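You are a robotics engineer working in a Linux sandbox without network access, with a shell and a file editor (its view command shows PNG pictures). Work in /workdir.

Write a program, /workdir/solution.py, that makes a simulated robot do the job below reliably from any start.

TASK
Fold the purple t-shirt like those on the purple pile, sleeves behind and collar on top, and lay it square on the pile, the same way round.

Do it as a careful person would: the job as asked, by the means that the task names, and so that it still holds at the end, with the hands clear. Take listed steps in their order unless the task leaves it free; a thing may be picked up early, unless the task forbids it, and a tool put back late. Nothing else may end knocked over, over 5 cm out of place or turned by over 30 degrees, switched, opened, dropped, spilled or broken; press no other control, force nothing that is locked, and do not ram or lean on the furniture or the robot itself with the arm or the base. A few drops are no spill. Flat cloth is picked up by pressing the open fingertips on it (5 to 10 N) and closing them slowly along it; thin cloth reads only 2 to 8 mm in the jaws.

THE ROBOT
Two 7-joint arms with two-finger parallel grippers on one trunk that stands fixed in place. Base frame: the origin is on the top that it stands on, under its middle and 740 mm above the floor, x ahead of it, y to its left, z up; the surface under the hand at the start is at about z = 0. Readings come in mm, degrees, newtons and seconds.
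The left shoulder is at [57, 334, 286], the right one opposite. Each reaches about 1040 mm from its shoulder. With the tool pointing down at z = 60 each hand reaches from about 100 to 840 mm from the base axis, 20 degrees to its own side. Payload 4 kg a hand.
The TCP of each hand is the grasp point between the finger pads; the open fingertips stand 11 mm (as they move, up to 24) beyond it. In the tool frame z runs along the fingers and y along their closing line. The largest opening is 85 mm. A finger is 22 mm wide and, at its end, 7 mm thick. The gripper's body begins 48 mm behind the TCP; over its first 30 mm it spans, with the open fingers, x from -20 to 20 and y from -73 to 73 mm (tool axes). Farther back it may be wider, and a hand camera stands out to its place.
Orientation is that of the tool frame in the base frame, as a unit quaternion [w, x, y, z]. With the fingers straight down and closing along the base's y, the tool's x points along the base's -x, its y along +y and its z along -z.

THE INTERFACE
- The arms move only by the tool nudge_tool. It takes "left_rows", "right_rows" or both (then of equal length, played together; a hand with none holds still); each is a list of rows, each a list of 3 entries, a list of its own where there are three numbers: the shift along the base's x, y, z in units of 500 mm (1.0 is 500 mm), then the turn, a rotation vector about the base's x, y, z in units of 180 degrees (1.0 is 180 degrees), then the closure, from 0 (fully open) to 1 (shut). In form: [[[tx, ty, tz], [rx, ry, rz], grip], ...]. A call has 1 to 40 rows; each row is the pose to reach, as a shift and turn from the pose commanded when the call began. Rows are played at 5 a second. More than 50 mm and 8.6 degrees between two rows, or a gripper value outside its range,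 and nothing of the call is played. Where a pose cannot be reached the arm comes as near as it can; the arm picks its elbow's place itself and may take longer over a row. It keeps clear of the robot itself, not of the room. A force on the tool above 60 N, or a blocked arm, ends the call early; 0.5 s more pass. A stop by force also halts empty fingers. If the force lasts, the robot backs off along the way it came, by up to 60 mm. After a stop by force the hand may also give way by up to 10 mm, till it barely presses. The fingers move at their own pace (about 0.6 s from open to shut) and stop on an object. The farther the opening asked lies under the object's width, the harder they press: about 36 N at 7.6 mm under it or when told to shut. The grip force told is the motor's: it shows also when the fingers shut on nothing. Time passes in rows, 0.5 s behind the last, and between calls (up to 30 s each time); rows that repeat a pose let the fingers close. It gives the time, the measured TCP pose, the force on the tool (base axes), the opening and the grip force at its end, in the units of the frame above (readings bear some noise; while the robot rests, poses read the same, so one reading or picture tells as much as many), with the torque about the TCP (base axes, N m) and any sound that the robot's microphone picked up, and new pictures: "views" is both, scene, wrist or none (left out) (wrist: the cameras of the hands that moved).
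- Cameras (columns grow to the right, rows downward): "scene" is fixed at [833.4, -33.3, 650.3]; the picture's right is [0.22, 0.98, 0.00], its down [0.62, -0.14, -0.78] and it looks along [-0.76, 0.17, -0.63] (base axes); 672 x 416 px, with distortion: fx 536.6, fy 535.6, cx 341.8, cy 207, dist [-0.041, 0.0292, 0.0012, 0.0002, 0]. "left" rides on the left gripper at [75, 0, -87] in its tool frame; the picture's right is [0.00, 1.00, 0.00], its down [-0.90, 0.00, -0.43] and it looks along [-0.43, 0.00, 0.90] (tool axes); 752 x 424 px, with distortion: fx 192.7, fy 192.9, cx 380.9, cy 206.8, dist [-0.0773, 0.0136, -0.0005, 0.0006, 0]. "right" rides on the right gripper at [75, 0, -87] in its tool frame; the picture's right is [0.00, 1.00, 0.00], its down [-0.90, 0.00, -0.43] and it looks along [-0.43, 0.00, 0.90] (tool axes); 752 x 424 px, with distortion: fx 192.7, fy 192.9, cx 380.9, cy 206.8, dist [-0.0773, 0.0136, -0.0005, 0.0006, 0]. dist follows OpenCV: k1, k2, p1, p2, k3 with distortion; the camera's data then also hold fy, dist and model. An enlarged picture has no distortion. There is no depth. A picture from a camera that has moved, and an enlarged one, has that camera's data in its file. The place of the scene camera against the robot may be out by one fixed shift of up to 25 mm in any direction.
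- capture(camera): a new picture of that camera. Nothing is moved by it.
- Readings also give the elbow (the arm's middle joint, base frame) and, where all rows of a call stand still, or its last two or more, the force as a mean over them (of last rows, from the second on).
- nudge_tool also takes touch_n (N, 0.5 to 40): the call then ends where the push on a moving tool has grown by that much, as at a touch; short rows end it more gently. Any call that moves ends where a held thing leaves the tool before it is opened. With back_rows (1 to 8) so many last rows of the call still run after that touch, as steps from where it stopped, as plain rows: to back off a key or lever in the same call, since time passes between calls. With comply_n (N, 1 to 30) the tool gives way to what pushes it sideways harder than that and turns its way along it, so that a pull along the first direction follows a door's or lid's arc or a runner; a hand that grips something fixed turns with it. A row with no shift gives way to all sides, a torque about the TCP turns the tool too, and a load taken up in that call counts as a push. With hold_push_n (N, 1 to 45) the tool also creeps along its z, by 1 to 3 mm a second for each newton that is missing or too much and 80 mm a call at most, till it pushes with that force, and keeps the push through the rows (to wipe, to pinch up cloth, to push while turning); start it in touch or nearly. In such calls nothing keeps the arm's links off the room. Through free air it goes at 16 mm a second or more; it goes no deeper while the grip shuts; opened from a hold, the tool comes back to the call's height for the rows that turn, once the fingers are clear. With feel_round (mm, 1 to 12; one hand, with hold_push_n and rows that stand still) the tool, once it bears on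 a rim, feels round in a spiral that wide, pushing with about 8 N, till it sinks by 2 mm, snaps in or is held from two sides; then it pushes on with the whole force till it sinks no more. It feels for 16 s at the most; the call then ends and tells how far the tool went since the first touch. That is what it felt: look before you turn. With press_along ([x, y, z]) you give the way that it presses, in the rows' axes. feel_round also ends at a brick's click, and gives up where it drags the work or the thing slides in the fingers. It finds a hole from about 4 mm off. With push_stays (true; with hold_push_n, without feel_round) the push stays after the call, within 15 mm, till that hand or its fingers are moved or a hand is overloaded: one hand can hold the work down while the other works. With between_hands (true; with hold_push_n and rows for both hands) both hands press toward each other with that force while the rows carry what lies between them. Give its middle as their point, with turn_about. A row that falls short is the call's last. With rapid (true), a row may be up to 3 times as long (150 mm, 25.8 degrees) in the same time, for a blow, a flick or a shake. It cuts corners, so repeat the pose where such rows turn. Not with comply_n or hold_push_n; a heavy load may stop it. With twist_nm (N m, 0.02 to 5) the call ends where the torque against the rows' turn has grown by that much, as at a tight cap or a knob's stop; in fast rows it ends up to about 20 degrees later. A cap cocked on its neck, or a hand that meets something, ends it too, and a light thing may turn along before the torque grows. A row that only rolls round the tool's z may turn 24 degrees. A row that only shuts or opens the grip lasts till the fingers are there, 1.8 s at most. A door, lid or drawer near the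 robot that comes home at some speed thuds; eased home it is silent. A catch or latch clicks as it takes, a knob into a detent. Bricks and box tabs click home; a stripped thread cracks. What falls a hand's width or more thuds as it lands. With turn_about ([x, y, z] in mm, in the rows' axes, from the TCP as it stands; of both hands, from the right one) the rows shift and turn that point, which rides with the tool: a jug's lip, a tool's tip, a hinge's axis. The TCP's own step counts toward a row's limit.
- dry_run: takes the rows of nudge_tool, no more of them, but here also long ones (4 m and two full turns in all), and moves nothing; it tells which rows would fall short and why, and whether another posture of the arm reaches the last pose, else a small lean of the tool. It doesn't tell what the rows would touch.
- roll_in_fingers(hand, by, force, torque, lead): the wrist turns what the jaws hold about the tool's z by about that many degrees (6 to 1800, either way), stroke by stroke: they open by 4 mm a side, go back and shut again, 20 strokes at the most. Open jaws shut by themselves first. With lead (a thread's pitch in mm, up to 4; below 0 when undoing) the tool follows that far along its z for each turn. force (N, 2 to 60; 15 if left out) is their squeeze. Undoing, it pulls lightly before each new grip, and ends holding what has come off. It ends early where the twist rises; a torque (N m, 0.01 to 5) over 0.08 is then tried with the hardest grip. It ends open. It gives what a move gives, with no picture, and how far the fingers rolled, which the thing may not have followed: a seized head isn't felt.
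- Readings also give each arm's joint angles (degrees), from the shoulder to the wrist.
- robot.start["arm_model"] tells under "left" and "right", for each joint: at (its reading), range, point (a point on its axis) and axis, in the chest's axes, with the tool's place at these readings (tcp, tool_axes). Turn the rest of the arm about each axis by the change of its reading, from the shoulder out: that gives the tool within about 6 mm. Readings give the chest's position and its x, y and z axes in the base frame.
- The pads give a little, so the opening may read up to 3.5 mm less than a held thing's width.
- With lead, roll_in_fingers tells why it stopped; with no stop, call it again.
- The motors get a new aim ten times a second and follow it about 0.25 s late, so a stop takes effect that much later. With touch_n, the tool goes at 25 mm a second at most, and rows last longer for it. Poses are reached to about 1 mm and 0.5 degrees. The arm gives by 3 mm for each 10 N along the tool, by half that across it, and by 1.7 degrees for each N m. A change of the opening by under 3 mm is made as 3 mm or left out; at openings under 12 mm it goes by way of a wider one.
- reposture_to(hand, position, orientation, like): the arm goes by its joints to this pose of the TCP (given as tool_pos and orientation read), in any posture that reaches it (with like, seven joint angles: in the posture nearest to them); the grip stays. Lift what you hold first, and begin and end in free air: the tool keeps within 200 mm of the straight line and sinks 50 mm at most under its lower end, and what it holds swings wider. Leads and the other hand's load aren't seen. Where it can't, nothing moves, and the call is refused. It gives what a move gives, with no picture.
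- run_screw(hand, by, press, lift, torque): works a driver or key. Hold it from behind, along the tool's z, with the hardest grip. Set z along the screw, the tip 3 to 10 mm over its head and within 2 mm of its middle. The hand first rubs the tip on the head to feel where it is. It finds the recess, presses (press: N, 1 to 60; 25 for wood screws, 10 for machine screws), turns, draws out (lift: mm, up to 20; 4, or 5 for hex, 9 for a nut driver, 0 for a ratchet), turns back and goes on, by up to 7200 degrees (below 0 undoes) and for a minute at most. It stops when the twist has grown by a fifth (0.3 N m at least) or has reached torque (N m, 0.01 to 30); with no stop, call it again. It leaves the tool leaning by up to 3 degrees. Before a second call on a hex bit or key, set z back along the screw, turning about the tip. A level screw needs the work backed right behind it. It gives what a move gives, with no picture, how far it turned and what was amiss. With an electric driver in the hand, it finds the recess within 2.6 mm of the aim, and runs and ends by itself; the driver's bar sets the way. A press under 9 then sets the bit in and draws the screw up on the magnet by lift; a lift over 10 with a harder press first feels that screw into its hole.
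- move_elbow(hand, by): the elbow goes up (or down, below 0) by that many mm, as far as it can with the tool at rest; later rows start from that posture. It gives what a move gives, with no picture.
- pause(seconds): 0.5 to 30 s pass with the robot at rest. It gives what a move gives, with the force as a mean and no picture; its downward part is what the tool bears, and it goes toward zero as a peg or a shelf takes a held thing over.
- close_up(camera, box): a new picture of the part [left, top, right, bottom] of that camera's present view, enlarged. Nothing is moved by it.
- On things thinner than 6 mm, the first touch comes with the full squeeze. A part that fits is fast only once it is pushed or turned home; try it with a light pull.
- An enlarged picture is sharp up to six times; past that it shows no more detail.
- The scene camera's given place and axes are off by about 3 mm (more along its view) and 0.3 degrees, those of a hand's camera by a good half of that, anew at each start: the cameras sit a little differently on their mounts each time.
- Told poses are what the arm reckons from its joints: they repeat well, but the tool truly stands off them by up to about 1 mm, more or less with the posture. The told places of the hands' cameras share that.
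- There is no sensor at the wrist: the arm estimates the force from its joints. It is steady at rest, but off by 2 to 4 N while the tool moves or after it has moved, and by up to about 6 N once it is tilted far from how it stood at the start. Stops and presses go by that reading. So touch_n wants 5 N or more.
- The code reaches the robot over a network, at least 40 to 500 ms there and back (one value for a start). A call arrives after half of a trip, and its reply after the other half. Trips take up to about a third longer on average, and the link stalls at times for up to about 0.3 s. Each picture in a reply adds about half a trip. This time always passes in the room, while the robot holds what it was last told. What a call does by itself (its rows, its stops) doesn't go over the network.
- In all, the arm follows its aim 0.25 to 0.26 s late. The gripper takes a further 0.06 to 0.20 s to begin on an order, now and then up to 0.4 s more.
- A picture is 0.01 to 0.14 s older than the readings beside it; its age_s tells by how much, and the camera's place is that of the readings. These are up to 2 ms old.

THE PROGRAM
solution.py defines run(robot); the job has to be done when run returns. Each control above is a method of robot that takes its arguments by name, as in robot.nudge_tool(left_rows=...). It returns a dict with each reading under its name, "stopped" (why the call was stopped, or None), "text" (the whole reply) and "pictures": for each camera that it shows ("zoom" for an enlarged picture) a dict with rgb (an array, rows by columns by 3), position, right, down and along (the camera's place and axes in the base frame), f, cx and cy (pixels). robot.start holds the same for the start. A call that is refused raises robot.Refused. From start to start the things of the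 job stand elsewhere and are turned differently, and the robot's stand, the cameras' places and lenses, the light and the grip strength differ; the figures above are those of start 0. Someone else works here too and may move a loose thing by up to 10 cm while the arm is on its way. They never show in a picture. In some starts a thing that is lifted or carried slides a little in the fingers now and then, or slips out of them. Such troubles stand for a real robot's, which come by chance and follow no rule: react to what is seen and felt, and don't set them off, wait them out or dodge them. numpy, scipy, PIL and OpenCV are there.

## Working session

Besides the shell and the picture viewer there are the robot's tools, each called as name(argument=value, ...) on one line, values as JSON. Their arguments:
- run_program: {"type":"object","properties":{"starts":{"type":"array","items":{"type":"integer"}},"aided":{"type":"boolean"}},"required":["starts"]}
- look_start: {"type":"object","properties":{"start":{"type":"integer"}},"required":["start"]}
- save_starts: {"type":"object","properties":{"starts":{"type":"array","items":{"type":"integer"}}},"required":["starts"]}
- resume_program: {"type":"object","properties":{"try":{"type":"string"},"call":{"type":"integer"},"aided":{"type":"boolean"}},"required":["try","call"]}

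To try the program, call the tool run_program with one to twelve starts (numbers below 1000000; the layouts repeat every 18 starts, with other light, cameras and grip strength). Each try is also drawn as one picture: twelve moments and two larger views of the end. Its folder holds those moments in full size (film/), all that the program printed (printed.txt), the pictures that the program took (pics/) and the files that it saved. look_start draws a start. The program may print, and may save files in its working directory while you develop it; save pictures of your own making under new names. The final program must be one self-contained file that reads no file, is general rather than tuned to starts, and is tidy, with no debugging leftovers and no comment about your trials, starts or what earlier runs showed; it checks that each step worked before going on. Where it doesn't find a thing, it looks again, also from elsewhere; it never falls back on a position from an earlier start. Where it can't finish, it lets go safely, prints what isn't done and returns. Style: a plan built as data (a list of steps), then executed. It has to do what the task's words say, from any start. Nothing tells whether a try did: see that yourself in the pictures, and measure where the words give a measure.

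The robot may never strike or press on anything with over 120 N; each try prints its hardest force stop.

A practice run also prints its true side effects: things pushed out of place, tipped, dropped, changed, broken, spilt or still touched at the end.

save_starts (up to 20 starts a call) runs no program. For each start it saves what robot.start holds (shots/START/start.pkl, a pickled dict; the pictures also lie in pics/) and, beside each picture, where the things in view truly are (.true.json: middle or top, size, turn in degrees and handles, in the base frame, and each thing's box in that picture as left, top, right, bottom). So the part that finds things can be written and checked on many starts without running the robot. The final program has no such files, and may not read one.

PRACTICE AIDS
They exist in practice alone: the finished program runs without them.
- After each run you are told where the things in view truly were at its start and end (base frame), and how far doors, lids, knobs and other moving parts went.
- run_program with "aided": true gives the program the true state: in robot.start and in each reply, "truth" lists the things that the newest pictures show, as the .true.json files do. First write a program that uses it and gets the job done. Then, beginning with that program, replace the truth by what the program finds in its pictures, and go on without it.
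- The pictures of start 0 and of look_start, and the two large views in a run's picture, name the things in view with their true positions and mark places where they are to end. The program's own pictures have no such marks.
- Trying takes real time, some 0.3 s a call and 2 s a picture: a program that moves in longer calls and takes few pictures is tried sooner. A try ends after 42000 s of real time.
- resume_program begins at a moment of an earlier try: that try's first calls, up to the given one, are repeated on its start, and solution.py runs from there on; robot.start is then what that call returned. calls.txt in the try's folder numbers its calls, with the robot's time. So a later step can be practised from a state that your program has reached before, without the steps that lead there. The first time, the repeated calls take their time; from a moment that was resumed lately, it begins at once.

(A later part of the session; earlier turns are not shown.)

View /workdir/tmp/m1.png

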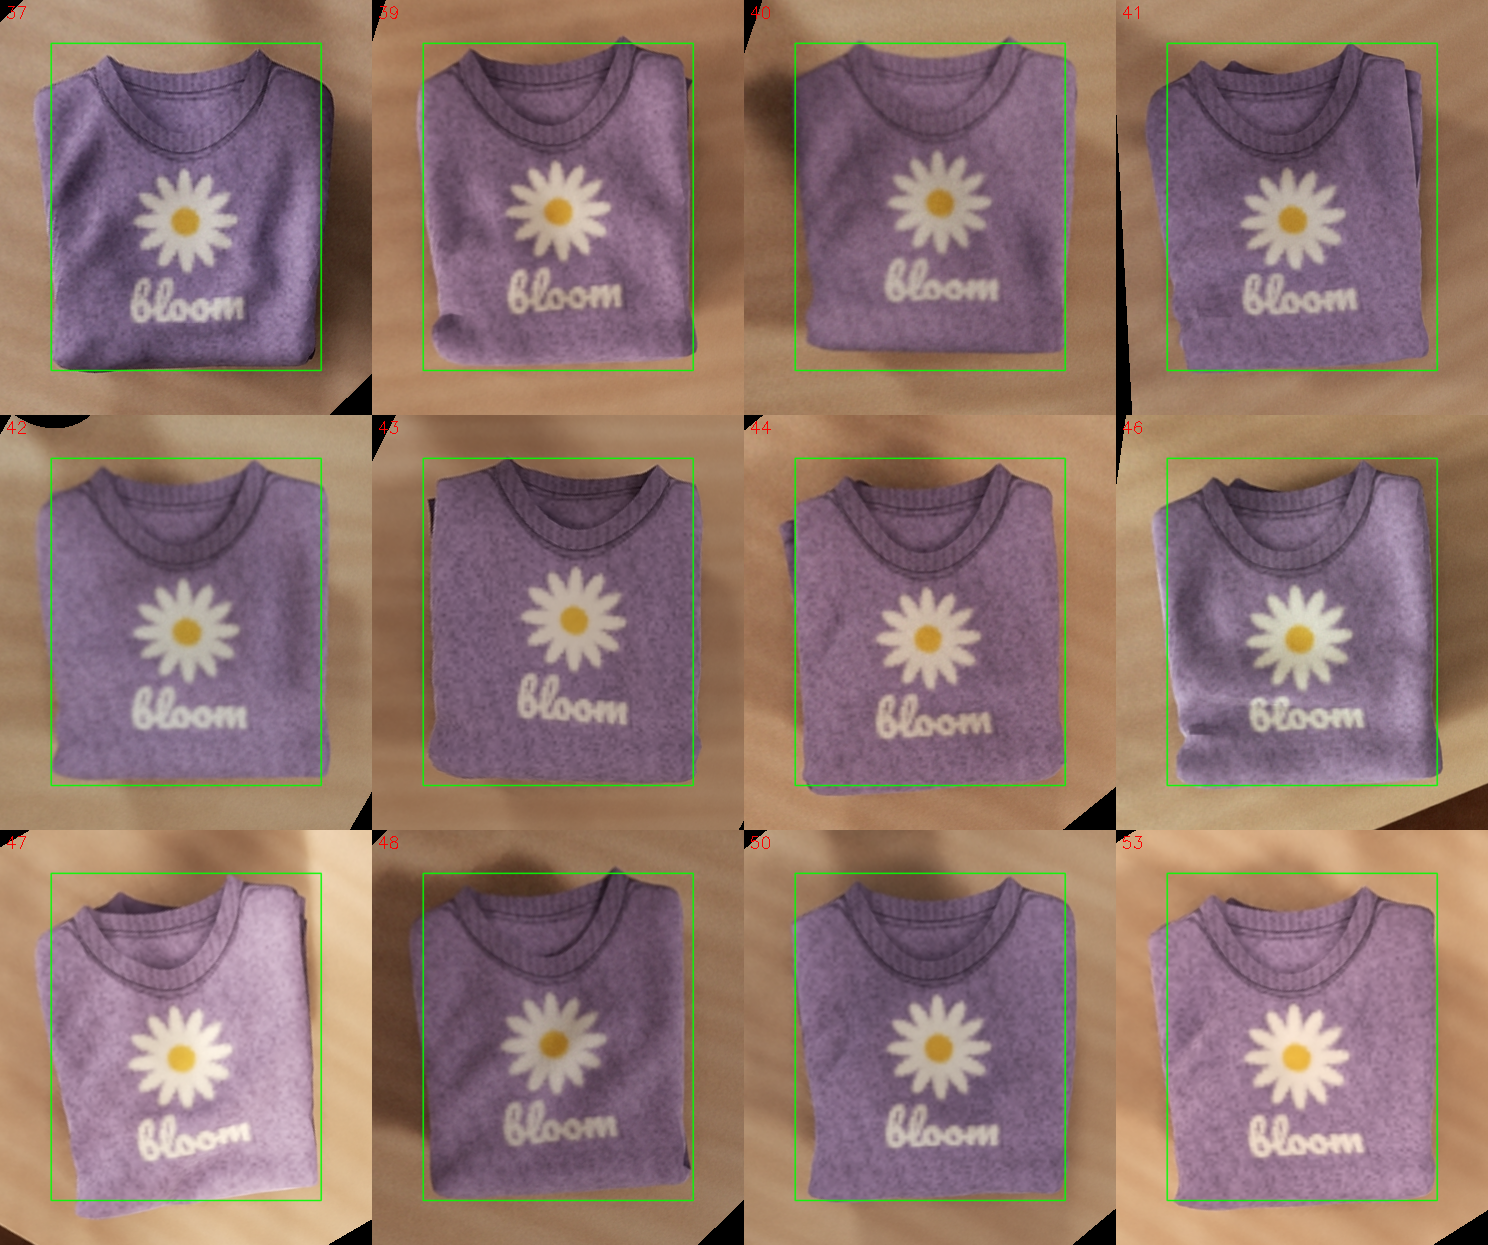

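View /workdir/tmp/m.png

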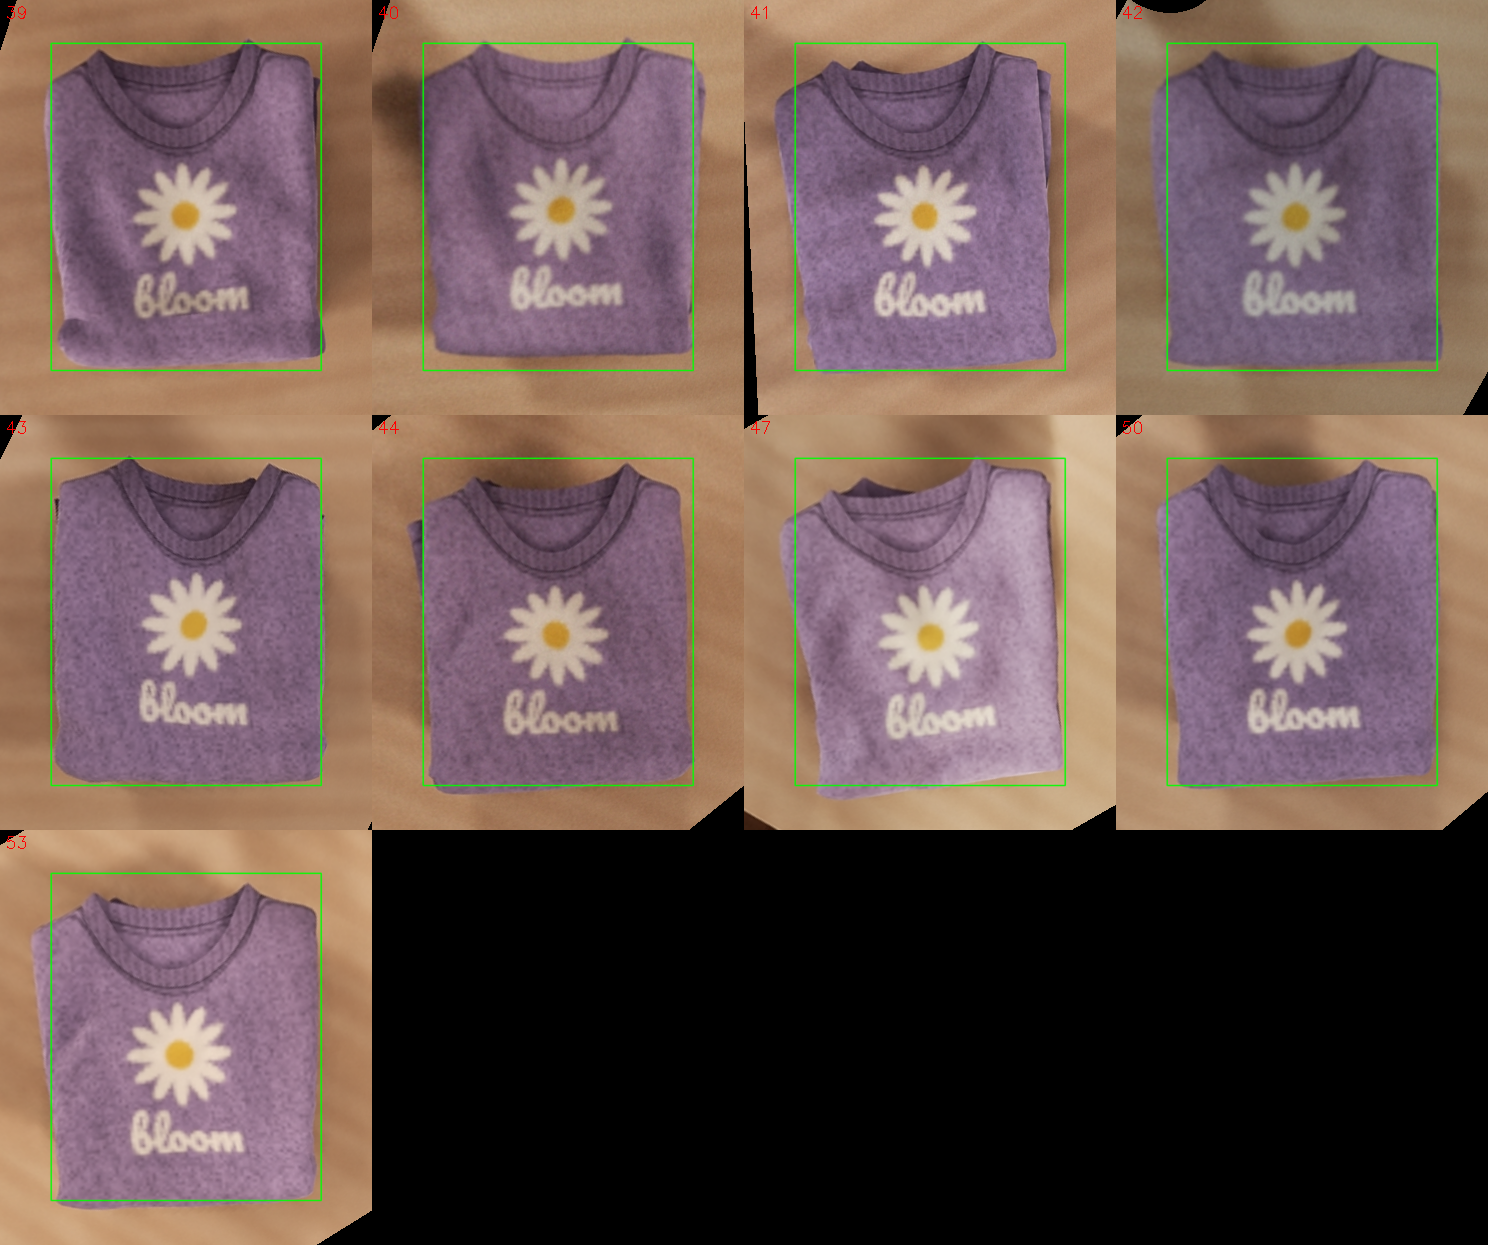

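```bash
cd /workdir; wc -l dev/main.py; sed -n 1,330p dev/main.py
```

```text
797 dev/main.py
"""Fold the t-shirt like those on the pile and lay it square on the pile.

The shirt lies on its front with the collar toward the robot. Both sides are
folded onto its back and the hem is brought up to the collar. The packet is then
turned round under one hand, lifted by its fold and laid on the pile, which turns
it over. All places come from the hand cameras. Lengths are mm, angles degrees.
"""
from contextlib import suppress
from dataclasses import dataclass, replace
from typing import Callable, Optional

import cv2
import numpy as np
from scipy.ndimage import median_filter
from scipy.spatial.transform import Rotation

HANDS = ("left", "right")
SIDE = {"left": 1, "right": -1}
UP = np.array([0.0, 0.0, 1.0])
TRIES = 3

# The robot.
SHOULDER = {hand: np.array([60.0, 330.0 * SIDE[hand], 286.0]) for hand in HANDS}
FINGERTIP = 24.0  # beyond the TCP
WRIST = 333.5  # behind the fingertips
UPPER_ARM, FOREARM = 421.0, 314.0
REACH = (258.0, 718.0)  # from the shoulder to the wrist
WRIST_BEND = 106.0
OPEN = 85.0
HOLDING = 0.8  # shut jaws read more than this when there is cloth in them

# Half of the shirt's pattern, as (along from the collar, out from the middle).
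NECK = [(16, 0), (14, 25), (8, 42), (0, 54), (9, 63)]
SLEEVE = [(43, 142), (113, 262), (203, 207), (190, 168)]
SHIRT_LENGTH = 455.0
MEASURES = ("length", "left", "right")

# Where both arms work well.
COLLAR_X = 305.0  # of the collar during the half fold
PACKET_SPOT = np.array([462.0, 10.0, 0.0])  # of the packet's middle before it is lifted


class Amiss(Exception):
    """A step did not go as it should."""


def direction(heading):
    return np.array([np.cos(np.radians(heading)), np.sin(np.radians(heading)), 0.0])


def wrapped(angle):
    return (angle + 180.0) % 360.0 - 180.0


# ----------------------------------------------------------------- shapes


@dataclass(frozen=True)
class Outline:
    """A shirt seen from above, flat or folded.

    Its coordinates are a, from the collar along the heading, and b, to the left of
    that. left and right tell how far from the collar's middle the side folds lie.
    """

    x: float = 0.0
    y: float = 0.0
    heading: float = 0.0
    length: float = SHIRT_LENGTH
    left: Optional[float] = None
    right: Optional[float] = None
    height: float = 2.0

    @property
    def along(self):
        return direction(self.heading)

    @property
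    def across(self):
        return direction(self.heading + 90)

    @property
    def width(self):
        return self.left + self.right

    @property
    def centre_line(self):
        return 0.0 if None in (self.left, self.right) else (self.left - self.right) / 2

    @property
    def middle(self):
        return self.at(self.length / 2, self.centre_line)

    def at(self, a, b=0.0, z=0.0):
        return (np.array([self.x, self.y, z]) + np.multiply.outer(a, self.along)
                + np.multiply.outer(b, self.across))

    def placed(self, middle, heading):
        turned = replace(self, heading=heading)
        shift = middle - turned.middle
        return replace(turned, x=self.x + shift[0], y=self.y + shift[1])

    def corners(self):
        def half(fold):
            if fold is None:
                return NECK + SLEEVE + [(self.length, SLEEVE[-1][1])]
            shoulder = np.interp(fold, (NECK[-1][1], SLEEVE[0][1]), (NECK[-1][0], SLEEVE[0][0]))
            return NECK + [(shoulder, fold), (self.length, fold)]

        return np.array(half(self.left) + [(a, -b) for a, b in half(self.right)[:0:-1]], float)

    def rim(self):
        """Points all round the outline and their outward normals, both as (a, b)."""
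        points, normals = [], []
        corners = self.corners()
        for start, end in zip(corners, np.roll(corners, -1, axis=0)):
            span = np.linalg.norm(end - start)
            count = max(1, round(span / 10))
            points += [start + (end - start) * (k + 0.5) / count for k in range(count)]
            normals += [np.array([start[1] - end[1], end[0] - start[0]]) / span] * count
        return np.array(points), np.array(normals)


# ----------------------------------------------------------------- seeing


def tool_rotation(reply, hand):
    return Rotation.from_quat(np.roll(reply[hand + "_orientation"], -1))


def robot_balls(reply):
    """The robot's body as balls (x, y, z, radius), to know what it hides."""
    rods = [(np.zeros(3), 700 * UP, 45), (np.array([45.0, 0, 75]), np.array([50.0, 0, 75]), 35)]
    for hand in HANDS:
        tcp, rotation = np.array(reply[hand + "_tool_pos"]), tool_rotation(reply, hand)
        elbow, half = np.array(reply[hand + "_elbow"]), reply[hand + "_opening"] / 2

        def tool(*point):
            return tcp + rotation.apply(point)

        wrist = tool(0, 0, FINGERTIP - WRIST)
        rods += [(SHOULDER[hand] * (1, 1, 0), SHOULDER[hand], 55), (SHOULDER[hand], elbow, 60),
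                 (elbow, wrist, 58), (wrist, tool(0, 0, -130), 50),
                 (tool(0, 0, -100), tool(0, 0, -62), 42), (tool(75, 0, -97), tool(75, 0, -96), 36)]
        for s in (1, -1):
            rods += [(tool(0, s * (half + 4), 15), tool(0, s * (half + 6), -15), 15),
                     (tool(0, s * (half + 10), -22), tool(0, s * 55, -55), 23)]
    return np.array([[*point, radius] for start, end, radius in rods
                     for point in np.linspace(start, end, 2 + int(2 * np.linalg.norm(end - start) / radius))])


class View:
    """One picture of a hand's camera, which tells purple cloth from the rest."""

    def __init__(self, picture, balls):
        self.picture = picture
        self.eye = np.array(picture["position"], float)
        rgb = cv2.GaussianBlur(picture["rgb"].astype(np.float32), (0, 0), 0.9)
        self.light = rgb.sum(-1)
        self.purple = (rgb[..., 2] - rgb[..., 1]) / (self.light + 30)
        offsets = balls[:, :3] - self.eye
        limits = (offsets ** 2).sum(1) - balls[:, 3] ** 2
        self.balls, self.limits = offsets[limits > 0], np.sqrt(limits[limits > 0])

    def sample(self, layer, points):
        """The layer's values at a grid of points; nan where they are not well in view."""
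        picture = self.picture
        rays = points - self.eye
        rays /= np.linalg.norm(rays, axis=-1, keepdims=True)
        depth = np.maximum(rays @ picture["along"], 1e-3)
        x, y = rays @ picture["right"] / depth, rays @ picture["down"] / depth
        k1, k2, p1, p2, k3 = picture["dist"]
        r2 = x * x + y * y
        radial = 1 + r2 * (k1 + r2 * (k2 + r2 * k3))
        column = picture["cx"] + picture["f"] * (x * radial + 2 * p1 * x * y + p2 * (r2 + 2 * x * x))
        row = picture["cy"] + picture["fy"] * (y * radial + p1 * (r2 + 2 * y * y) + 2 * p2 * x * y)
        values = cv2.remap(layer, column.astype(np.float32), row.astype(np.float32), cv2.INTER_LINEAR,
                           borderMode=cv2.BORDER_CONSTANT, borderValue=float("nan"))
        hidden = (rays @ self.balls.T > self.limits).any(-1)
        return np.where(hidden | (depth < 0.4) | (rays[..., 2] > -0.55), np.nan, values)

    def cloth(self, points):
        """From 1 on cloth to -1 beside it; nan where that can't be told."""
        layer = np.where(self.light > 100, np.clip((self.purple - 0.012) / 0.02, -1, 1), np.nan)
        return self.sample(layer.astype(np.float32), points)


def mean_of_known(values):
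    """The mean along the first axis, leaving out nan."""
    count = np.isfinite(values).sum(0)
    return np.where(count > 0, np.nansum(values, 0) / np.maximum(count, 1), np.nan)


def edge_offsets(views, outline, points, normals, reach):
    """How far the cloth's edge lies beyond each (a, b) point along its normal; nan if unseen."""
    steps = np.arange(-reach, reach + 1.0)
    lines = points[:, None] + normals[:, None] * steps[:, None]
    seen = np.array([view.cloth(outline.at(lines[..., 0], lines[..., 1], outline.height)) for view in views])
    last = np.nancumsum(seen, axis=-1).argmax(-1)
    around = np.clip(last[..., None] + np.arange(-3, 5), 0, len(steps) - 1)
    clear = np.isfinite(np.take_along_axis(seen, around, -1)).all(-1)
    return mean_of_known(np.where(clear, steps[last] + 0.5, np.nan))


def search(views, outline, radius, turn, without=None):
    """The outline at its best place within radius and turn of where it is, or None."""
    cell = 6.0
    half = int((np.linalg.norm(outline.corners() - (outline.length / 2, 0), axis=1).max() + 36) / cell)
    steps = cell * np.arange(-half - int(radius / cell), half + int(radius / cell) + 1)
    corner = outline.middle[:2] + steps[0]
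    grid = outline.middle + np.stack(np.broadcast_arrays(steps, steps[:, None], outline.height), -1)
    seen = np.nan_to_num(mean_of_known([view.cloth(grid) for view in views])).astype(np.float32)

    def drawn(shape, origin, size):
        polygon = (shape.at(*shape.corners().T)[:, :2] - origin) / cell
        return cv2.fillPoly(np.zeros((size, size), np.float32), [polygon.round().astype(np.int32)], 1)

    if without is not None:
        seen *= 1 - drawn(without, corner, len(steps))
    best, found = 0.4, None
    for heading in outline.heading + np.arange(-turn, turn + 1, 5):
        inside = drawn(outline.placed(np.zeros(3), heading), -half * cell, 2 * half + 1)
        ring = cv2.dilate(inside, cv2.getStructuringElement(cv2.MORPH_ELLIPSE, (9, 9))) - inside
        scores = cv2.matchTemplate(seen, (inside / inside.sum() - ring / ring.sum()) / 2, cv2.TM_CCORR)
        _, score, _, place = cv2.minMaxLoc(scores)
        if score > best:
            best, found = score, outline.placed(np.append(corner + cell * (np.array(place) + half), 0), heading)
    return found


def fit(views, outline, free=(), upto=np.inf):
    """Fit the outline's place, and the measures named in free, to the edges with a < upto."""
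    for reach in (30, 22, 14, 14):
        points, normals = outline.rim()
        offsets = edge_offsets(views, outline, points, normals, reach)
        (a, b), (out_a, out_b) = points.T, normals.T
        effects = {"length": out_a > 0.999, "left": out_b > 0.999, "right": out_b < -0.999}
        slopes = np.column_stack([out_a, out_b, (out_b * a - out_a * b) / 200] + [effects[name] for name in free])
        used = (np.abs(offsets) < reach - 1) & (a < upto)
        slopes, offsets, change = slopes[used], offsets[used], np.zeros(3 + len(free))
        for scale in (30, 10, 5, 3, 3):
            weighted = slopes.T / (1 + ((offsets - slopes @ change) / scale) ** 2)
            change = np.linalg.solve(weighted @ slopes + 0.3 * np.eye(len(change)), weighted @ offsets)
        x, y, _ = outline.at(change[0], change[1])
        outline = replace(outline, x=x, y=y, heading=outline.heading + np.degrees(change[2] / 200),
                          **{name: getattr(outline, name) + d for name, d in zip(free, change[3:])})
    return outline


def agreement(views, outline):
    """The share of the outline that is in view, and the share of that which fits the cloth."""
    offsets = edge_offsets(views, outline, *outline.rim(), 25)
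    seen = np.isfinite(offsets)
    return seen.mean(), (np.abs(offsets[seen]) < 10).sum() / max(seen.sum(), 1)


def top_height(views, outline):
    """The height at which two views of the outline's top look most alike."""
    a, b = np.meshgrid(np.arange(-75.0, 76, 2) + outline.length / 2, np.arange(-60.0, 61, 2))

    def score(z):
        first, second = (view.sample(view.light, outline.at(a, b, z)) for view in views)
        both = np.isfinite(first + second)
        return np.corrcoef(first[both], second[both])[0, 1] if both.mean() > 0.5 else -1.0

    height = max(np.arange(5.0, 200), key=score)
    return height if score(height) > 0.6 else None


def likeness(view, outline, other_view, other):
    """How well the top of the one outline, shifted by up to 50 mm, matches that of the other."""
    def top(view, outline, margin):
        a, b = np.meshgrid(np.arange(-90.0 - margin, 91 + margin, 2), np.arange(-60.0 - margin, 61 + margin, 2))
        light = view.sample(view.light, outline.at(a + outline.length / 2, b + outline.centre_line, outline.height))
        return np.nan_to_num(light, nan=np.median(view.light))

    return cv2.matchTemplate(top(view, outline, 50), top(other_view, other, 0), cv2.TM_CCOEFF_NORMED).max()


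# ----------------------------------------------------------------- moving


def aim(hand, tip, yaw, opening, point=(0, 0, 0), tilt_cost=4.0):
    """A hand's pose as (fingertips x, y, z, yaw, tilt, lean, opening).

    Tilt swings the fingers along their closing line and lean across it. point is the
    level direction that they should swing to, as long as the angle. The pose departs
    from that as far as the arm's reach needs. The yaw is counted through whole turns.
    """
    ahead, closing = direction(yaw), direction(yaw + 90)
    more_tilt, more_lean = np.meshgrid(np.arange(-75.0, 76), np.arange(-45.0, 46))
    tilt, lean = np.dot(point, closing) + more_tilt, np.dot(point, ahead) + more_lean
    t, l = np.radians(tilt)[..., None], np.radians(lean)[..., None]
    fingers = np.sin(l) * ahead + np.cos(l) * (np.sin(t) * closing - np.cos(t) * UP)
    arm = tip - WRIST * fingers - SHOULDER[hand]
    span = np.linalg.norm(arm, axis=-1)
    forearm = np.clip((FOREARM ** 2 + span ** 2 - UPPER_ARM ** 2) / (2 * FOREARM * span), -1, 1)
    bend = np.degrees(np.arccos((arm * fingers).sum(-1) / span) - np.arccos(forearm))
    cost = (tilt_cost * more_tilt ** 2 + more_lean ** 2 + 10 * np.maximum(np.abs(lean) - 38, 0) ** 2
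            + 1e4 * (np.abs(span - np.clip(span, *REACH)) + np.maximum(bend - WRIST_BEND, 0)))
    best = np.unravel_index(cost.argmin(), cost.shape)
    return np.array([*tip, yaw, tilt[best], lean[best], opening])


def inward_bearing(hand, place):
    """How far the place lies toward the other arm, seen from the hand's shoulder."""
    x, y, _ = place - SHOULDER[hand]
    return -SIDE[hand] * np.degrees(np.arctan2(y, x))


def elbow_up(hand, pose):
    """Joint angles for an upright hand, with the elbow on top and the wrist wound for its yaw."""
    arm = pose[:3] + WRIST * UP - SHOULDER[hand]
    span, bearing = np.linalg.norm(arm), inward_bearing(hand, pose[:3])
    shoulder, elbow = np.degrees(np.arccos(np.clip(
        [(UPPER_ARM ** 2 + span ** 2 - FOREARM ** 2) / (2 * UPPER_ARM * span),
         (span ** 2 - UPPER_ARM ** 2 - FOREARM ** 2) / (2 * UPPER_ARM * FOREARM)], -1, 1)))
    raised = np.degrees(np.arccos(arm[2] / span)) - shoulder
    return [bearing, raised, 0.0, elbow, 0.0, 180 - raised - elbow, 180 - bearing - SIDE[hand] * pose[3]]


def tool_pose(pose):
    rotation = Rotation.from_euler("ZXY", (pose[3], pose[4], 180 - pose[5]), degrees=True)
    return pose[:3] - rotation.apply((0, 0, FINGERTIP)), rotation


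def row(start, pose):
    """A row of nudge_tool that leads from one pose to the other."""
    (origin, rotation), (tcp, turned) = tool_pose(start), tool_pose(pose)
    return [((tcp - origin) / 500).tolist(), ((turned * rotation.inv()).as_rotvec() / np.pi).tolist(),
```

```bash
cd /workdir; sed -n 330,900p dev/main.py
```

```text
    return [((tcp - origin) / 500).tolist(), ((turned * rotation.inv()).as_rotvec() / np.pi).tolist(),
            float(np.clip(1 - pose[6] / OPEN, 0, 1))]


def changed(pose, shift=(0, 0, 0), opening=None):
    return np.array([*(pose[:3] + shift), *pose[3:6], pose[6] if opening is None else opening])


def risen(pose, height):
    return changed(pose, UP * max(height - pose[2], 0))


@dataclass(frozen=True)
class Pinch:
    """A hold on the cloth's edge: one finger stands inside of it, the other outside."""

    edge: np.ndarray  # (a, b)
    outward: np.ndarray  # (a, b)
    inside: float
    outside: float
    roll: float  # the hand's yaw against the shirt's heading
    tilt: float  # inward, so that the outer finger reaches the table
    lean: float = 0.0  # toward +b

    @property
    def held(self):
        return self.edge - self.inside * self.outward


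class Arms:
    """Plays poses on the robot and keeps track of what was commanded."""

    def __init__(self, robot):
        self.robot = robot
        self.reply = robot.start
        self.pose = {hand: self.measured(hand) for hand in HANDS}

    def opening(self, hand):
        return self.reply[hand + "_opening"]

    def measured(self, hand):
        rotation = tool_rotation(self.reply, hand)
        yaw, tilt, pitch = rotation.as_euler("ZXY", degrees=True)
        tip = self.reply[hand + "_tool_pos"] + rotation.apply((0, 0, FINGERTIP))
        wound = SIDE[hand] * (180 - inward_bearing(hand, tip) - self.reply[hand + "_joint angles"][6])
        opening = self.opening(hand) if self.opening(hand) > 14 else 0.0
        return np.array([*tip, wound + wrapped(yaw - wound), tilt, wrapped(180 - pitch), opening])

    def progress(self, ways):
        """The place in the ways that the hands are nearest to."""
        return sum(np.abs(np.array(way) - self.pose[hand])[:, :6].sum(1) for hand, way in ways.items()).argmin()

    def play(self, ways, **options):
        """Take each hand through its list of poses, as far as one call goes. Return what is left."""
        poses = [np.array([self.pose[hand] for hand in ways])]
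        for goal in np.stack(list(ways.values()), axis=1):
            step = goal - poses[-1]
            count = max(np.linalg.norm(step[:, :3], axis=1).max() / 45, np.abs(step[:, 3:6]).sum(1).max() / 8.3)
            poses += list(np.linspace(poses[-1], goal, int(count) + 2)[1:])
        ways = dict(zip(ways, np.stack(poses[1:], axis=1)))
        rows = {hand + "_rows": [row(self.pose[hand], pose) for pose in way[:40]] for hand, way in ways.items()}
        self.reply = self.robot.nudge_tool(**rows, **options)
        stopped, done, missed = self.reply["stopped"], min(len(poses) - 1, 40), 0.0
        for hand, way in ways.items():
            now, goal = self.measured(hand), way[done - 1]
            error = np.linalg.norm(now[:3] - goal[:3])
            self.pose[hand] = changed(now, opening=goal[6]) if stopped or options or error > 2.5 else goal
            missed = max(missed, error)
        if stopped:
            if "left the tool" not in stopped:
                raise Amiss(f"a move was stopped ({stopped})")
            done = self.progress(ways)
        elif missed > 25:
            raise Amiss("a hand fell short of its aim")
        return {hand: way[done:] for hand, way in ways.items() if done < len(way)}

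    def move(self, ways, **options):
        """Go all the way, also if cloth parts from the fingers."""
        while ways:
            ways = self.play(ways, **options)

    def carry(self, ways):
        """Move with cloth in the jaws, and stop if it leaves them."""
        hands = list(ways)
        while ways:
            ways = self.play(ways)
            if self.reply["stopped"] or min(self.opening(hand) for hand in hands) < HOLDING:
                raise Amiss("the cloth slipped from a hand")

    def reposture(self, hand, pose):
        tcp, rotation = tool_pose(pose)
        try:
            self.reply = self.robot.reposture_to(hand=hand, position=tcp.tolist(), like=elbow_up(hand, pose),
                                                 orientation=np.roll(rotation.as_quat(), 1).tolist())
        except self.robot.Refused:
            self.move({hand: [pose]})
        self.pose[hand] = changed(self.measured(hand), opening=self.pose[hand][6])

    def travel(self, goals):
        """Go to the goals through free air. Each arm first takes a plain posture on its own side."""
        def aside(hand, pose):
            place = (np.clip(pose[0], 360, 500), SIDE[hand] * max(SIDE[hand] * pose[1], 190), np.clip(pose[2], 190, 280))
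            return aim(hand, np.array(place), pose[3], goals[hand][6])

        self.move({hand: [risen(self.pose[hand], 70), aside(hand, self.pose[hand])] for hand in goals})
        for hand, goal in goals.items():
            self.reposture(hand, aside(hand, goal))
        self.move({hand: [risen(goal, 95), goal] for hand, goal in goals.items()})

    def views(self, hands=HANDS, hiding=()):
        balls = np.vstack([robot_balls(self.reply), *hiding])
        return [View(self.robot.capture(camera=hand)["pictures"][hand], balls) for hand in hands]

    def look(self, spots, height, roll):
        """Views from above the spots, one for each hand named. The hands roll like mirror images."""
        self.travel({hand: aim(hand, spot * (1, 1, 0) + 50 * direction(yaw) + height * UP, yaw, OPEN)
                     for hand, spot in spots.items() for yaw in [SIDE[hand] * roll]})
        return self.views(spots)

    def slide(self, place, yaw, shift, turn):
        """Press the open left hand on the place, and shift and turn the cloth under it."""
        self.travel({"left": aim("left", place, yaw, OPEN)})
        self.move({"left": [self.pose["left"]] * 5}, hold_push_n=8)
        for _ in range(2):
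            self.move({"left": [self.pose["left"] + np.array([*shift[:2], 0, turn, 0, 0, 0]) / 2] * 2}, hold_push_n=8)
        self.move({"left": [changed(self.pose["left"], 80 * UP)]})

    def let_go(self):
        """Open the jaws where they are, and rise clear of the cloth."""
        self.pose = {hand: changed(self.measured(hand), opening=max(self.opening(hand), 36)) for hand in HANDS}
        with suppress(Amiss, self.robot.Refused):
            self.move({hand: [pose] * 3 + [risen(pose, min(pose[2] + 70, 160))] for hand, pose in self.pose.items()})


# ----------------------------------------------------------------- the job


class Job:
    """The steps of the job and their checks. A check looks afresh and tells whether its step is done."""

    def __init__(self, robot):
        self.arms = Arms(robot)
        self.shirt = None
        self.pile = None
        self.pile_view = None
        self.views = []

    # Finding things.

    def locate(self, shapes, looks, radius, turn, free=()):
        """Take one look after the other till one of the shapes shows well. Return the best of them."""
        for look in looks:
            self.views = look()
            best, found = 0.55, None
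            for shape in shapes:
                shape = search(self.views, shape, radius, turn, without=self.pile)
                if shape is not None:
                    shape = fit(self.views, shape, [name for name in free if getattr(shape, name) is not None])
                    seen, fitting = agreement(self.views, shape)
                    if seen > 0.5 and fitting > best:
                        best, found = fitting, shape
            if found is not None:
                return found
        raise Amiss("the shirt is not to be seen in the shape expected")

    def looks_with_both(self, middle):
        def look(shift):
            x = np.clip(middle[0] + shift + 20, 300, 480)
            return lambda: self.arms.look({hand: np.array([x, SIDE[hand] * 140.0, 0]) for hand in HANDS}, 400, 180)

        return [look(shift) for shift in (0, 90, -90)]

    def looks_with_left(self, middle, height, roll):
        def look(shift, rise):
            return lambda: self.arms.look({"left": middle + (shift, 0, 0)}, height + rise, roll)

        return [look(0, 0), look(-70, 80), look(70, 80)]

    def find_shirt(self):
        ahead = np.array([330.0, 0, 0])
        self.shirt = self.locate([Outline().placed(ahead, 0)], self.looks_with_both(ahead), 260, 60, ["length"])

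    def find_pile(self):
        guess = Outline(length=SHIRT_LENGTH / 2, left=90, right=90, height=40).placed(self.shirt.middle, 0)
        for look in [lambda: self.views] + self.looks_with_left(self.shirt.middle + (0, 400, 0), 340, 120):
            self.pile = search(look(), guess, 680, 85, without=self.shirt)
            if self.pile is not None:
                return
        raise Amiss("no pile is to be seen")

    def view_pile(self, roll):
        """The outline and height that the pile shows now, from beside it and from above."""
        beside = self.arms.look({"left": self.pile.middle - (0, 150, 0)}, 300, roll)
        self.views = self.arms.look({"left": self.pile.middle}, 300, roll)
        height = top_height(beside + self.views, self.pile)
        if height is not None:
            pile = search(self.views, replace(self.pile, height=height), 130, 85)
            if pile is not None:
                return fit(self.views, pile, MEASURES)
        raise Amiss("the pile can't be made out")

    def measure_pile(self):
        self.pile, self.pile_view = self.view_pile(120), self.views[0]
        if agreement(self.views, self.pile)[1] < 0.7:
            raise Amiss("the pile's outline is unclear")

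    # Taking hold.

    def pinch(self, pinches, push, thickness):
        """Press the open fingertips on the cloth's edge and close them along it."""
        arms, shirt = self.arms, self.shirt

        def outward(pinch):
            return pinch.outward[0] * shirt.along + pinch.outward[1] * shirt.across

        def over(hand, pinch, z):
            place = shirt.at(*(pinch.edge + (pinch.outside - pinch.inside) / 2 * pinch.outward), z)
            pose = aim(hand, place, wrapped(shirt.heading + 90) % 180 - 90 + pinch.roll, pinch.inside + pinch.outside,
                       pinch.lean * shirt.across - pinch.tilt * outward(pinch), tilt_cost=200)
            return changed(pose, 11 * abs(np.sin(np.radians(pose[5]))) * UP)

        arms.travel({hand: over(hand, pinch, thickness + 42) for hand, pinch in pinches.items()})
        views = arms.views(pinches)
        now = fit(views, shirt)
        if agreement(views, now)[1] < 0.5 or any(
                np.linalg.norm(now.at(*pinch.edge) - shirt.at(*pinch.edge)) > 15 for pinch in pinches.values()):
            raise Amiss("the shirt has moved")
        pinches = {hand: self.on_edge(view, pinch) for view, (hand, pinch) in zip(views, pinches.items())}
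        arms.move({hand: [over(hand, pinch, thickness)] for hand, pinch in pinches.items()})
        arms.move({hand: [changed(pose, -outward(pinch) * (pose[6] / 2 - 2) * shut, pose[6] * (1 - shut))
                          for pose in [arms.pose[hand]] for shut in (0, 0, 0, 0.25, 0.5, 0.75, 1, 1)]
                   for hand, pinch in pinches.items()}, hold_push_n=push)
        for hand in pinches:
            if arms.opening(hand) < HOLDING:
                raise Amiss(f"the {hand} hand caught no cloth")
        return pinches

    def on_edge(self, view, pinch):
        """The pinch, moved onto the edge as the view shows it."""
        points = pinch.edge + np.outer((-7, 0, 7), pinch.outward[::-1])
        offsets = edge_offsets([view], self.shirt, points, np.tile(pinch.outward, (3, 1)), 20)
        offsets = offsets[np.abs(offsets) < 19]
        return replace(pinch, edge=pinch.edge + offsets.mean() * pinch.outward) if offsets.size else pinch

    # The sides.

    def loose_parts(self, name):
        """Where the sleeve and the hem stand out on that side, as (a, b) for the hand that takes each."""
        shirt, side, other = self.shirt, SIDE[name], HANDS[name == "left"]
        if getattr(shirt, name) is None:
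            return {name: (122, side * 256), other: (shirt.length - 22, side * 167)}
        parts = {}
        for hand, a in ((name, np.arange(70.0, 200, 8)), (other, np.arange(350.0, shirt.length - 20, 8))):
            points = np.column_stack([a, np.full_like(a, side * 170)])
            out = 170 + edge_offsets(self.views, shirt, points, np.tile((0.0, side), (len(a), 1)), 115)
            out = median_filter(np.nan_to_num(out), 3)
            if out.max() > self.pile.width / 2 + 20:
                parts[hand] = (a[out.argmax()], side * out.max())
        return parts

    def fold_side(self, name):
        """The hand of that side takes the sleeve, the other the hem's corner."""
        arms, shirt, side = self.arms, self.shirt, SIDE[name]
        inward = -side * shirt.across
        pinches = self.pinch({hand: Pinch(np.array(edge, float), np.array([0.0, side]), 26, 9, SIDE[hand] * 180, 4)
                              for hand, edge in self.loose_parts(name).items()}, 8, 3)
        arcs = {}
        for hand, pinch in pinches.items():
            # The fold runs a little inward toward the hem, which so stays hidden in the packet.
            line = side * (self.pile.width / 2 + (17 if hand == name else 4))
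            low = 19 if hand == name and getattr(shirt, HANDS[name == "left"]) is not None else 12
            (a, b), yaw = pinch.held, arms.pose[hand][3]
            radius = max(side * (b - line), 20)
            arcs[hand] = [aim(hand, shirt.at(a, b - side * radius * (1 - np.cos(t)),
                                             4 + 0.75 * radius * np.sin(t) + (low - 4) * t / np.pi),
                              yaw, 0, pinch.tilt * inward, tilt_cost=20) for t in np.linspace(0, np.pi, 15)[1:]]
        arms.move({hand: arc[:8] for hand, arc in arcs.items()})
        arms.move({hand: arc[8:] for hand, arc in arcs.items()})
        # The trailing finger strokes the pinched edge flat.
        arms.move({hand: [changed(arc[-1], inward * on + UP * up, opening) for on, up, opening in
                          ((4, 0, 16), (10, 0, 22), (14, 0, 22), (26, 1, 22), (38, 8, 22), (42, 30, 22), (42, 68, 22))]
                   for hand, arc in arcs.items()})

    def side_is_folded(self, name):
        shapes = [replace(self.shirt, height=4, **{name: fold}) for fold in (self.pile.width / 2, None)]
        self.shirt = self.locate(shapes, self.looks_with_both(self.shirt.middle), 130, 20, HANDS)
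        return not self.loose_parts(name)

    # The half fold.

    def fold_in_half(self):
        """Take the hem, draw the shirt clear of the trunk and lay the hem at the collar."""
        arms, shirt = self.arms, self.shirt
        spread = {hand: SIDE[hand] * 66 for hand in HANDS}
        pinches = self.pinch({hand: Pinch(np.array([shirt.length, shirt.centre_line + spread[hand]]),
                                          np.array([1.0, 0]), 28, 6, SIDE[hand] * 270, 6) for hand in HANDS}, 8, 4)

        def ways(points, opening=0.0):
            shirt = self.shirt
            return {hand: [aim(hand, shirt.at(a, shirt.centre_line + spread[hand], z),
                               shirt.heading + pinch.roll, opening, swing * shirt.along)
                           for a, z, swing in points] for hand, pinch in pinches.items()}

        start = np.mean([pinch.held[0] for pinch in pinches.values()])
        end = max(2 * self.pile.length - shirt.length + 49, 34)
        radius = (start - 16 - end) / 2
        arc = [(end + radius * (1 + np.cos(t)), 12 + 0.8 * radius * np.sin(t) + 12 * t / np.pi, -4 + 26 * t / np.pi)
               for t in np.linspace(0.3, np.pi, 17)]
        draw = max((COLLAR_X - shirt.x) / shirt.along[0], 70)
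        arms.carry(ways([(start + 4, 15, -6), (start + 15, 26, -6)]))
        arms.move(ways([(start + draw - 30, 30, 0), (start + draw - 24, 30, 0)]))
        self.shirt = shirt.placed(shirt.middle + draw * shirt.along, shirt.heading)
        arms.move(ways(arc[:9]))
        self.shirt = fit(arms.views(), self.shirt, upto=130)
        arms.move(ways(arc[9:]))
        arms.move(ways([(end, 27, 22)], 16))
        arms.move(ways([(end - 4, 29, 22), (end - 20, 29, 16), (end - 38, 29, 10), (end - 40, 72, 10)], 28))

    def is_folded_in_half(self):
        strip, packet = self.shirt, replace(self.shirt, length=self.pile.length, height=10)
        self.arms.travel({"left": aim("left", np.array([420.0, 190, 240]), 180, OPEN),
                          "right": aim("right", np.array([430.0, -340, 220]), -90, OPEN)})
        self.shirt = self.locate([packet, strip], self.looks_with_left(packet.middle, 310, 180), 130, 30, MEASURES)
        if self.shirt.length > 1.5 * self.pile.length:
            return False
        if max(abs(self.shirt.length - self.pile.length), abs(self.shirt.width - self.pile.width)) > 30:
            raise Amiss("the packet is not of the pile's size")
        return True

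    # Onto the pile.

    def turn_round(self):
        """Turn the packet on the table till its fold faces the robot."""
        packet = self.shirt
        turn = 1.03 * ((270 - packet.heading) % 360 - 90)
        self.arms.slide(packet.middle + 6 * UP, 215 - turn, PACKET_SPOT - packet.middle, turn)
        self.shirt = packet.placed(PACKET_SPOT, 180)

    def is_turned_round(self):
        self.shirt = self.locate([self.shirt], self.looks_with_left(self.shirt.middle, 310, 180), 130, 85)
        return abs(wrapped(self.shirt.heading - 180)) < 15 and np.linalg.norm(self.shirt.middle - PACKET_SPOT) < 50

    def lay_on_pile(self):
        """Lift the packet by its fold, and draw it onto the pile from the collar's end."""
        arms, packet = self.arms, self.shirt
        spread = {hand: SIDE[hand] * (packet.width / 2 - 15) for hand in HANDS}
        pinches = self.pinch({hand: Pinch(np.array([packet.length, packet.centre_line - spread[hand]]),
                                          np.array([1.0, 0]), 37, 5, roll, 10, -lean)
                              for hand, roll, lean in (("left", 270, 0), ("right", -90, 14))}, 9, 8)
        hanging = packet.length - 32

        def ways(points, opening=0.0):
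            """Poses from the place between the hands, their heading and the fingers' swing along it."""
            return {hand: [aim(hand, place + spread[hand] * direction(heading + 90), heading + pinch.roll, opening,
                               swing * direction(heading) - pinch.lean * direction(heading + 90))
                           for place, heading, swing in points] for hand, pinch in pinches.items()}

        def on_pile(points):
            pile = self.pile
            return [(pile.at(a, pile.centre_line + 5, pile.height + z), pile.heading, swing) for a, z, swing in points]

        heading, held = wrapped(packet.heading + 180), np.mean([pinch.held[0] for pinch in pinches.values()])
        path = [(packet.at(held - hanging / 2 * (1 - np.cos(t)), packet.centre_line, 10 + (hanging + 60) * np.sin(t)),
                 heading, 10 * np.cos(t)) for t in np.linspace(0, np.pi / 2, 12)]
        end = (self.pile.length + packet.length) / 2 - 29
        first = end - packet.length - 5
        start, (goal, goal_heading, _) = path[-1][0], on_pile([(first, hanging + 33, 0)])[0]
        for t in np.linspace(0, 1, 19)[1:]:
            s = t * t * (3 - 2 * t)
            place = start + (goal - start) * (s, s, min(1, 3 * t)) + (60 * np.sin(np.pi * s), 0, 0)
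            path.append((place, heading + (goal_heading - heading) * s, -15 * s))
        try:
            arms.carry(ways(path[1:12]))
            arms.carry(ways(path[12:]))
        except Amiss:
            arms.move(ways(path[arms.progress(ways(path))::-1]))
            raise
        self.follow_pile([np.append(goal + b * self.pile.across - z * UP, 50)
                          for b in (-70, 0, 70) for z in np.linspace(20, hanging - 20, 5)])
        lay = [(first + a, hanging + z, -15) for a, z in ((0, 13), (0, -7), (25, -10), (50, -14), (78, -26))]
        lay += [(first + 78 + (end - first - 78) * (t + 0.15 * np.sin(np.pi * t)), 24 + (hanging - 50) * (1 - t),
                 -15 - 20 * t) for t in np.linspace(0, 1, 9)[1:]]
        self.shirt = replace(self.pile, height=self.pile.height + 20)
        arms.move(ways(on_pile(lay)))
        arms.move(ways(on_pile([(end, 26, -35)]), 20))
        arms.move(ways(on_pile([(end + 4, 28, -35), (end + 20, 30, -35), (end + 40, 38, -35), (end + 45, 80, -35)]), 36))

    def follow_pile(self, hiding):
        """See past the hanging packet whether the pile is still where it was."""
        views = self.arms.views(hiding=hiding)
        pile = search(views, self.pile, 130, 30)
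        if pile is not None:
            pile = fit(views, pile)
            if agreement(views, pile)[1] > 0.75 and np.linalg.norm(pile.middle - self.pile.middle) > 15:
                self.pile = pile

    def is_on_pile(self):
        self.arms.travel({"right": aim("right", np.array([430.0, -340, 220]), -90, OPEN)})
        if self.shirt.height < self.pile.height:
            self.is_turned_round()
            return False
        self.shirt = self.view_pile(240)
        if self.shirt.height < self.pile.height + 8:
            raise Amiss("the pile has not grown")
        if likeness(self.views[0], self.shirt, self.pile_view, self.pile) < 0.6:
            raise Amiss("the shirt does not look like those on the pile")
        return True

    def overhang(self):
        """How far the shirt's middle lies from the pile's. Seen from above, they show one outline."""
        return 2 * (self.shirt.middle - self.pile.middle)

    def square_up(self):
        if np.linalg.norm(self.overhang()) > 15:
            self.arms.slide(self.shirt.middle + (self.shirt.height - 10) * UP, self.pile.heading + 240,
                            -self.overhang(), 0)
            self.shirt = self.view_pile(240)

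    def is_square(self):
        return np.linalg.norm(self.overhang()) < 20


@dataclass(frozen=True)
class Step:
    name: str
    action: Callable
    check: Optional[Callable] = None
    arguments: tuple = ()


PLAN = [
    Step("find the shirt", Job.find_shirt),
    Step("find the pile", Job.find_pile),
    Step("measure the pile", Job.measure_pile),
    Step("fold the left side in", Job.fold_side, Job.side_is_folded, ("left",)),
    Step("fold the right side in", Job.fold_side, Job.side_is_folded, ("right",)),
    Step("fold the hem to the collar", Job.fold_in_half, Job.is_folded_in_half),
    Step("turn the packet round", Job.turn_round, Job.is_turned_round),
    Step("lay it on the pile", Job.lay_on_pile, Job.is_on_pile),
    Step("square it with the pile", Job.square_up, Job.is_square),
]


def carry_out(job, step):
    """Do the step, and do it again from what its check has seen if it is not done."""
    for _ in range(TRIES):
        try:
            step.action(job, *step.arguments)
            if step.check is None:
                return
        except Amiss as trouble:
            print(f"{step.name}: {trouble}")
            job.arms.let_go()
        if step.check is not None and step.check(job, *step.arguments):
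            return
    raise Amiss(f"{TRIES} tries did not do it")


def run(robot):
    job = Job(robot)
    for number, step in enumerate(PLAN):
        try:
            carry_out(job, step)
        except (Amiss, robot.Refused) as trouble:
            job.arms.let_go()
            print(f"{step.name}: {trouble}. Not done:", "; ".join(step.name for step in PLAN[number:]))
            return
    print("The shirt lies folded on the pile.")
```

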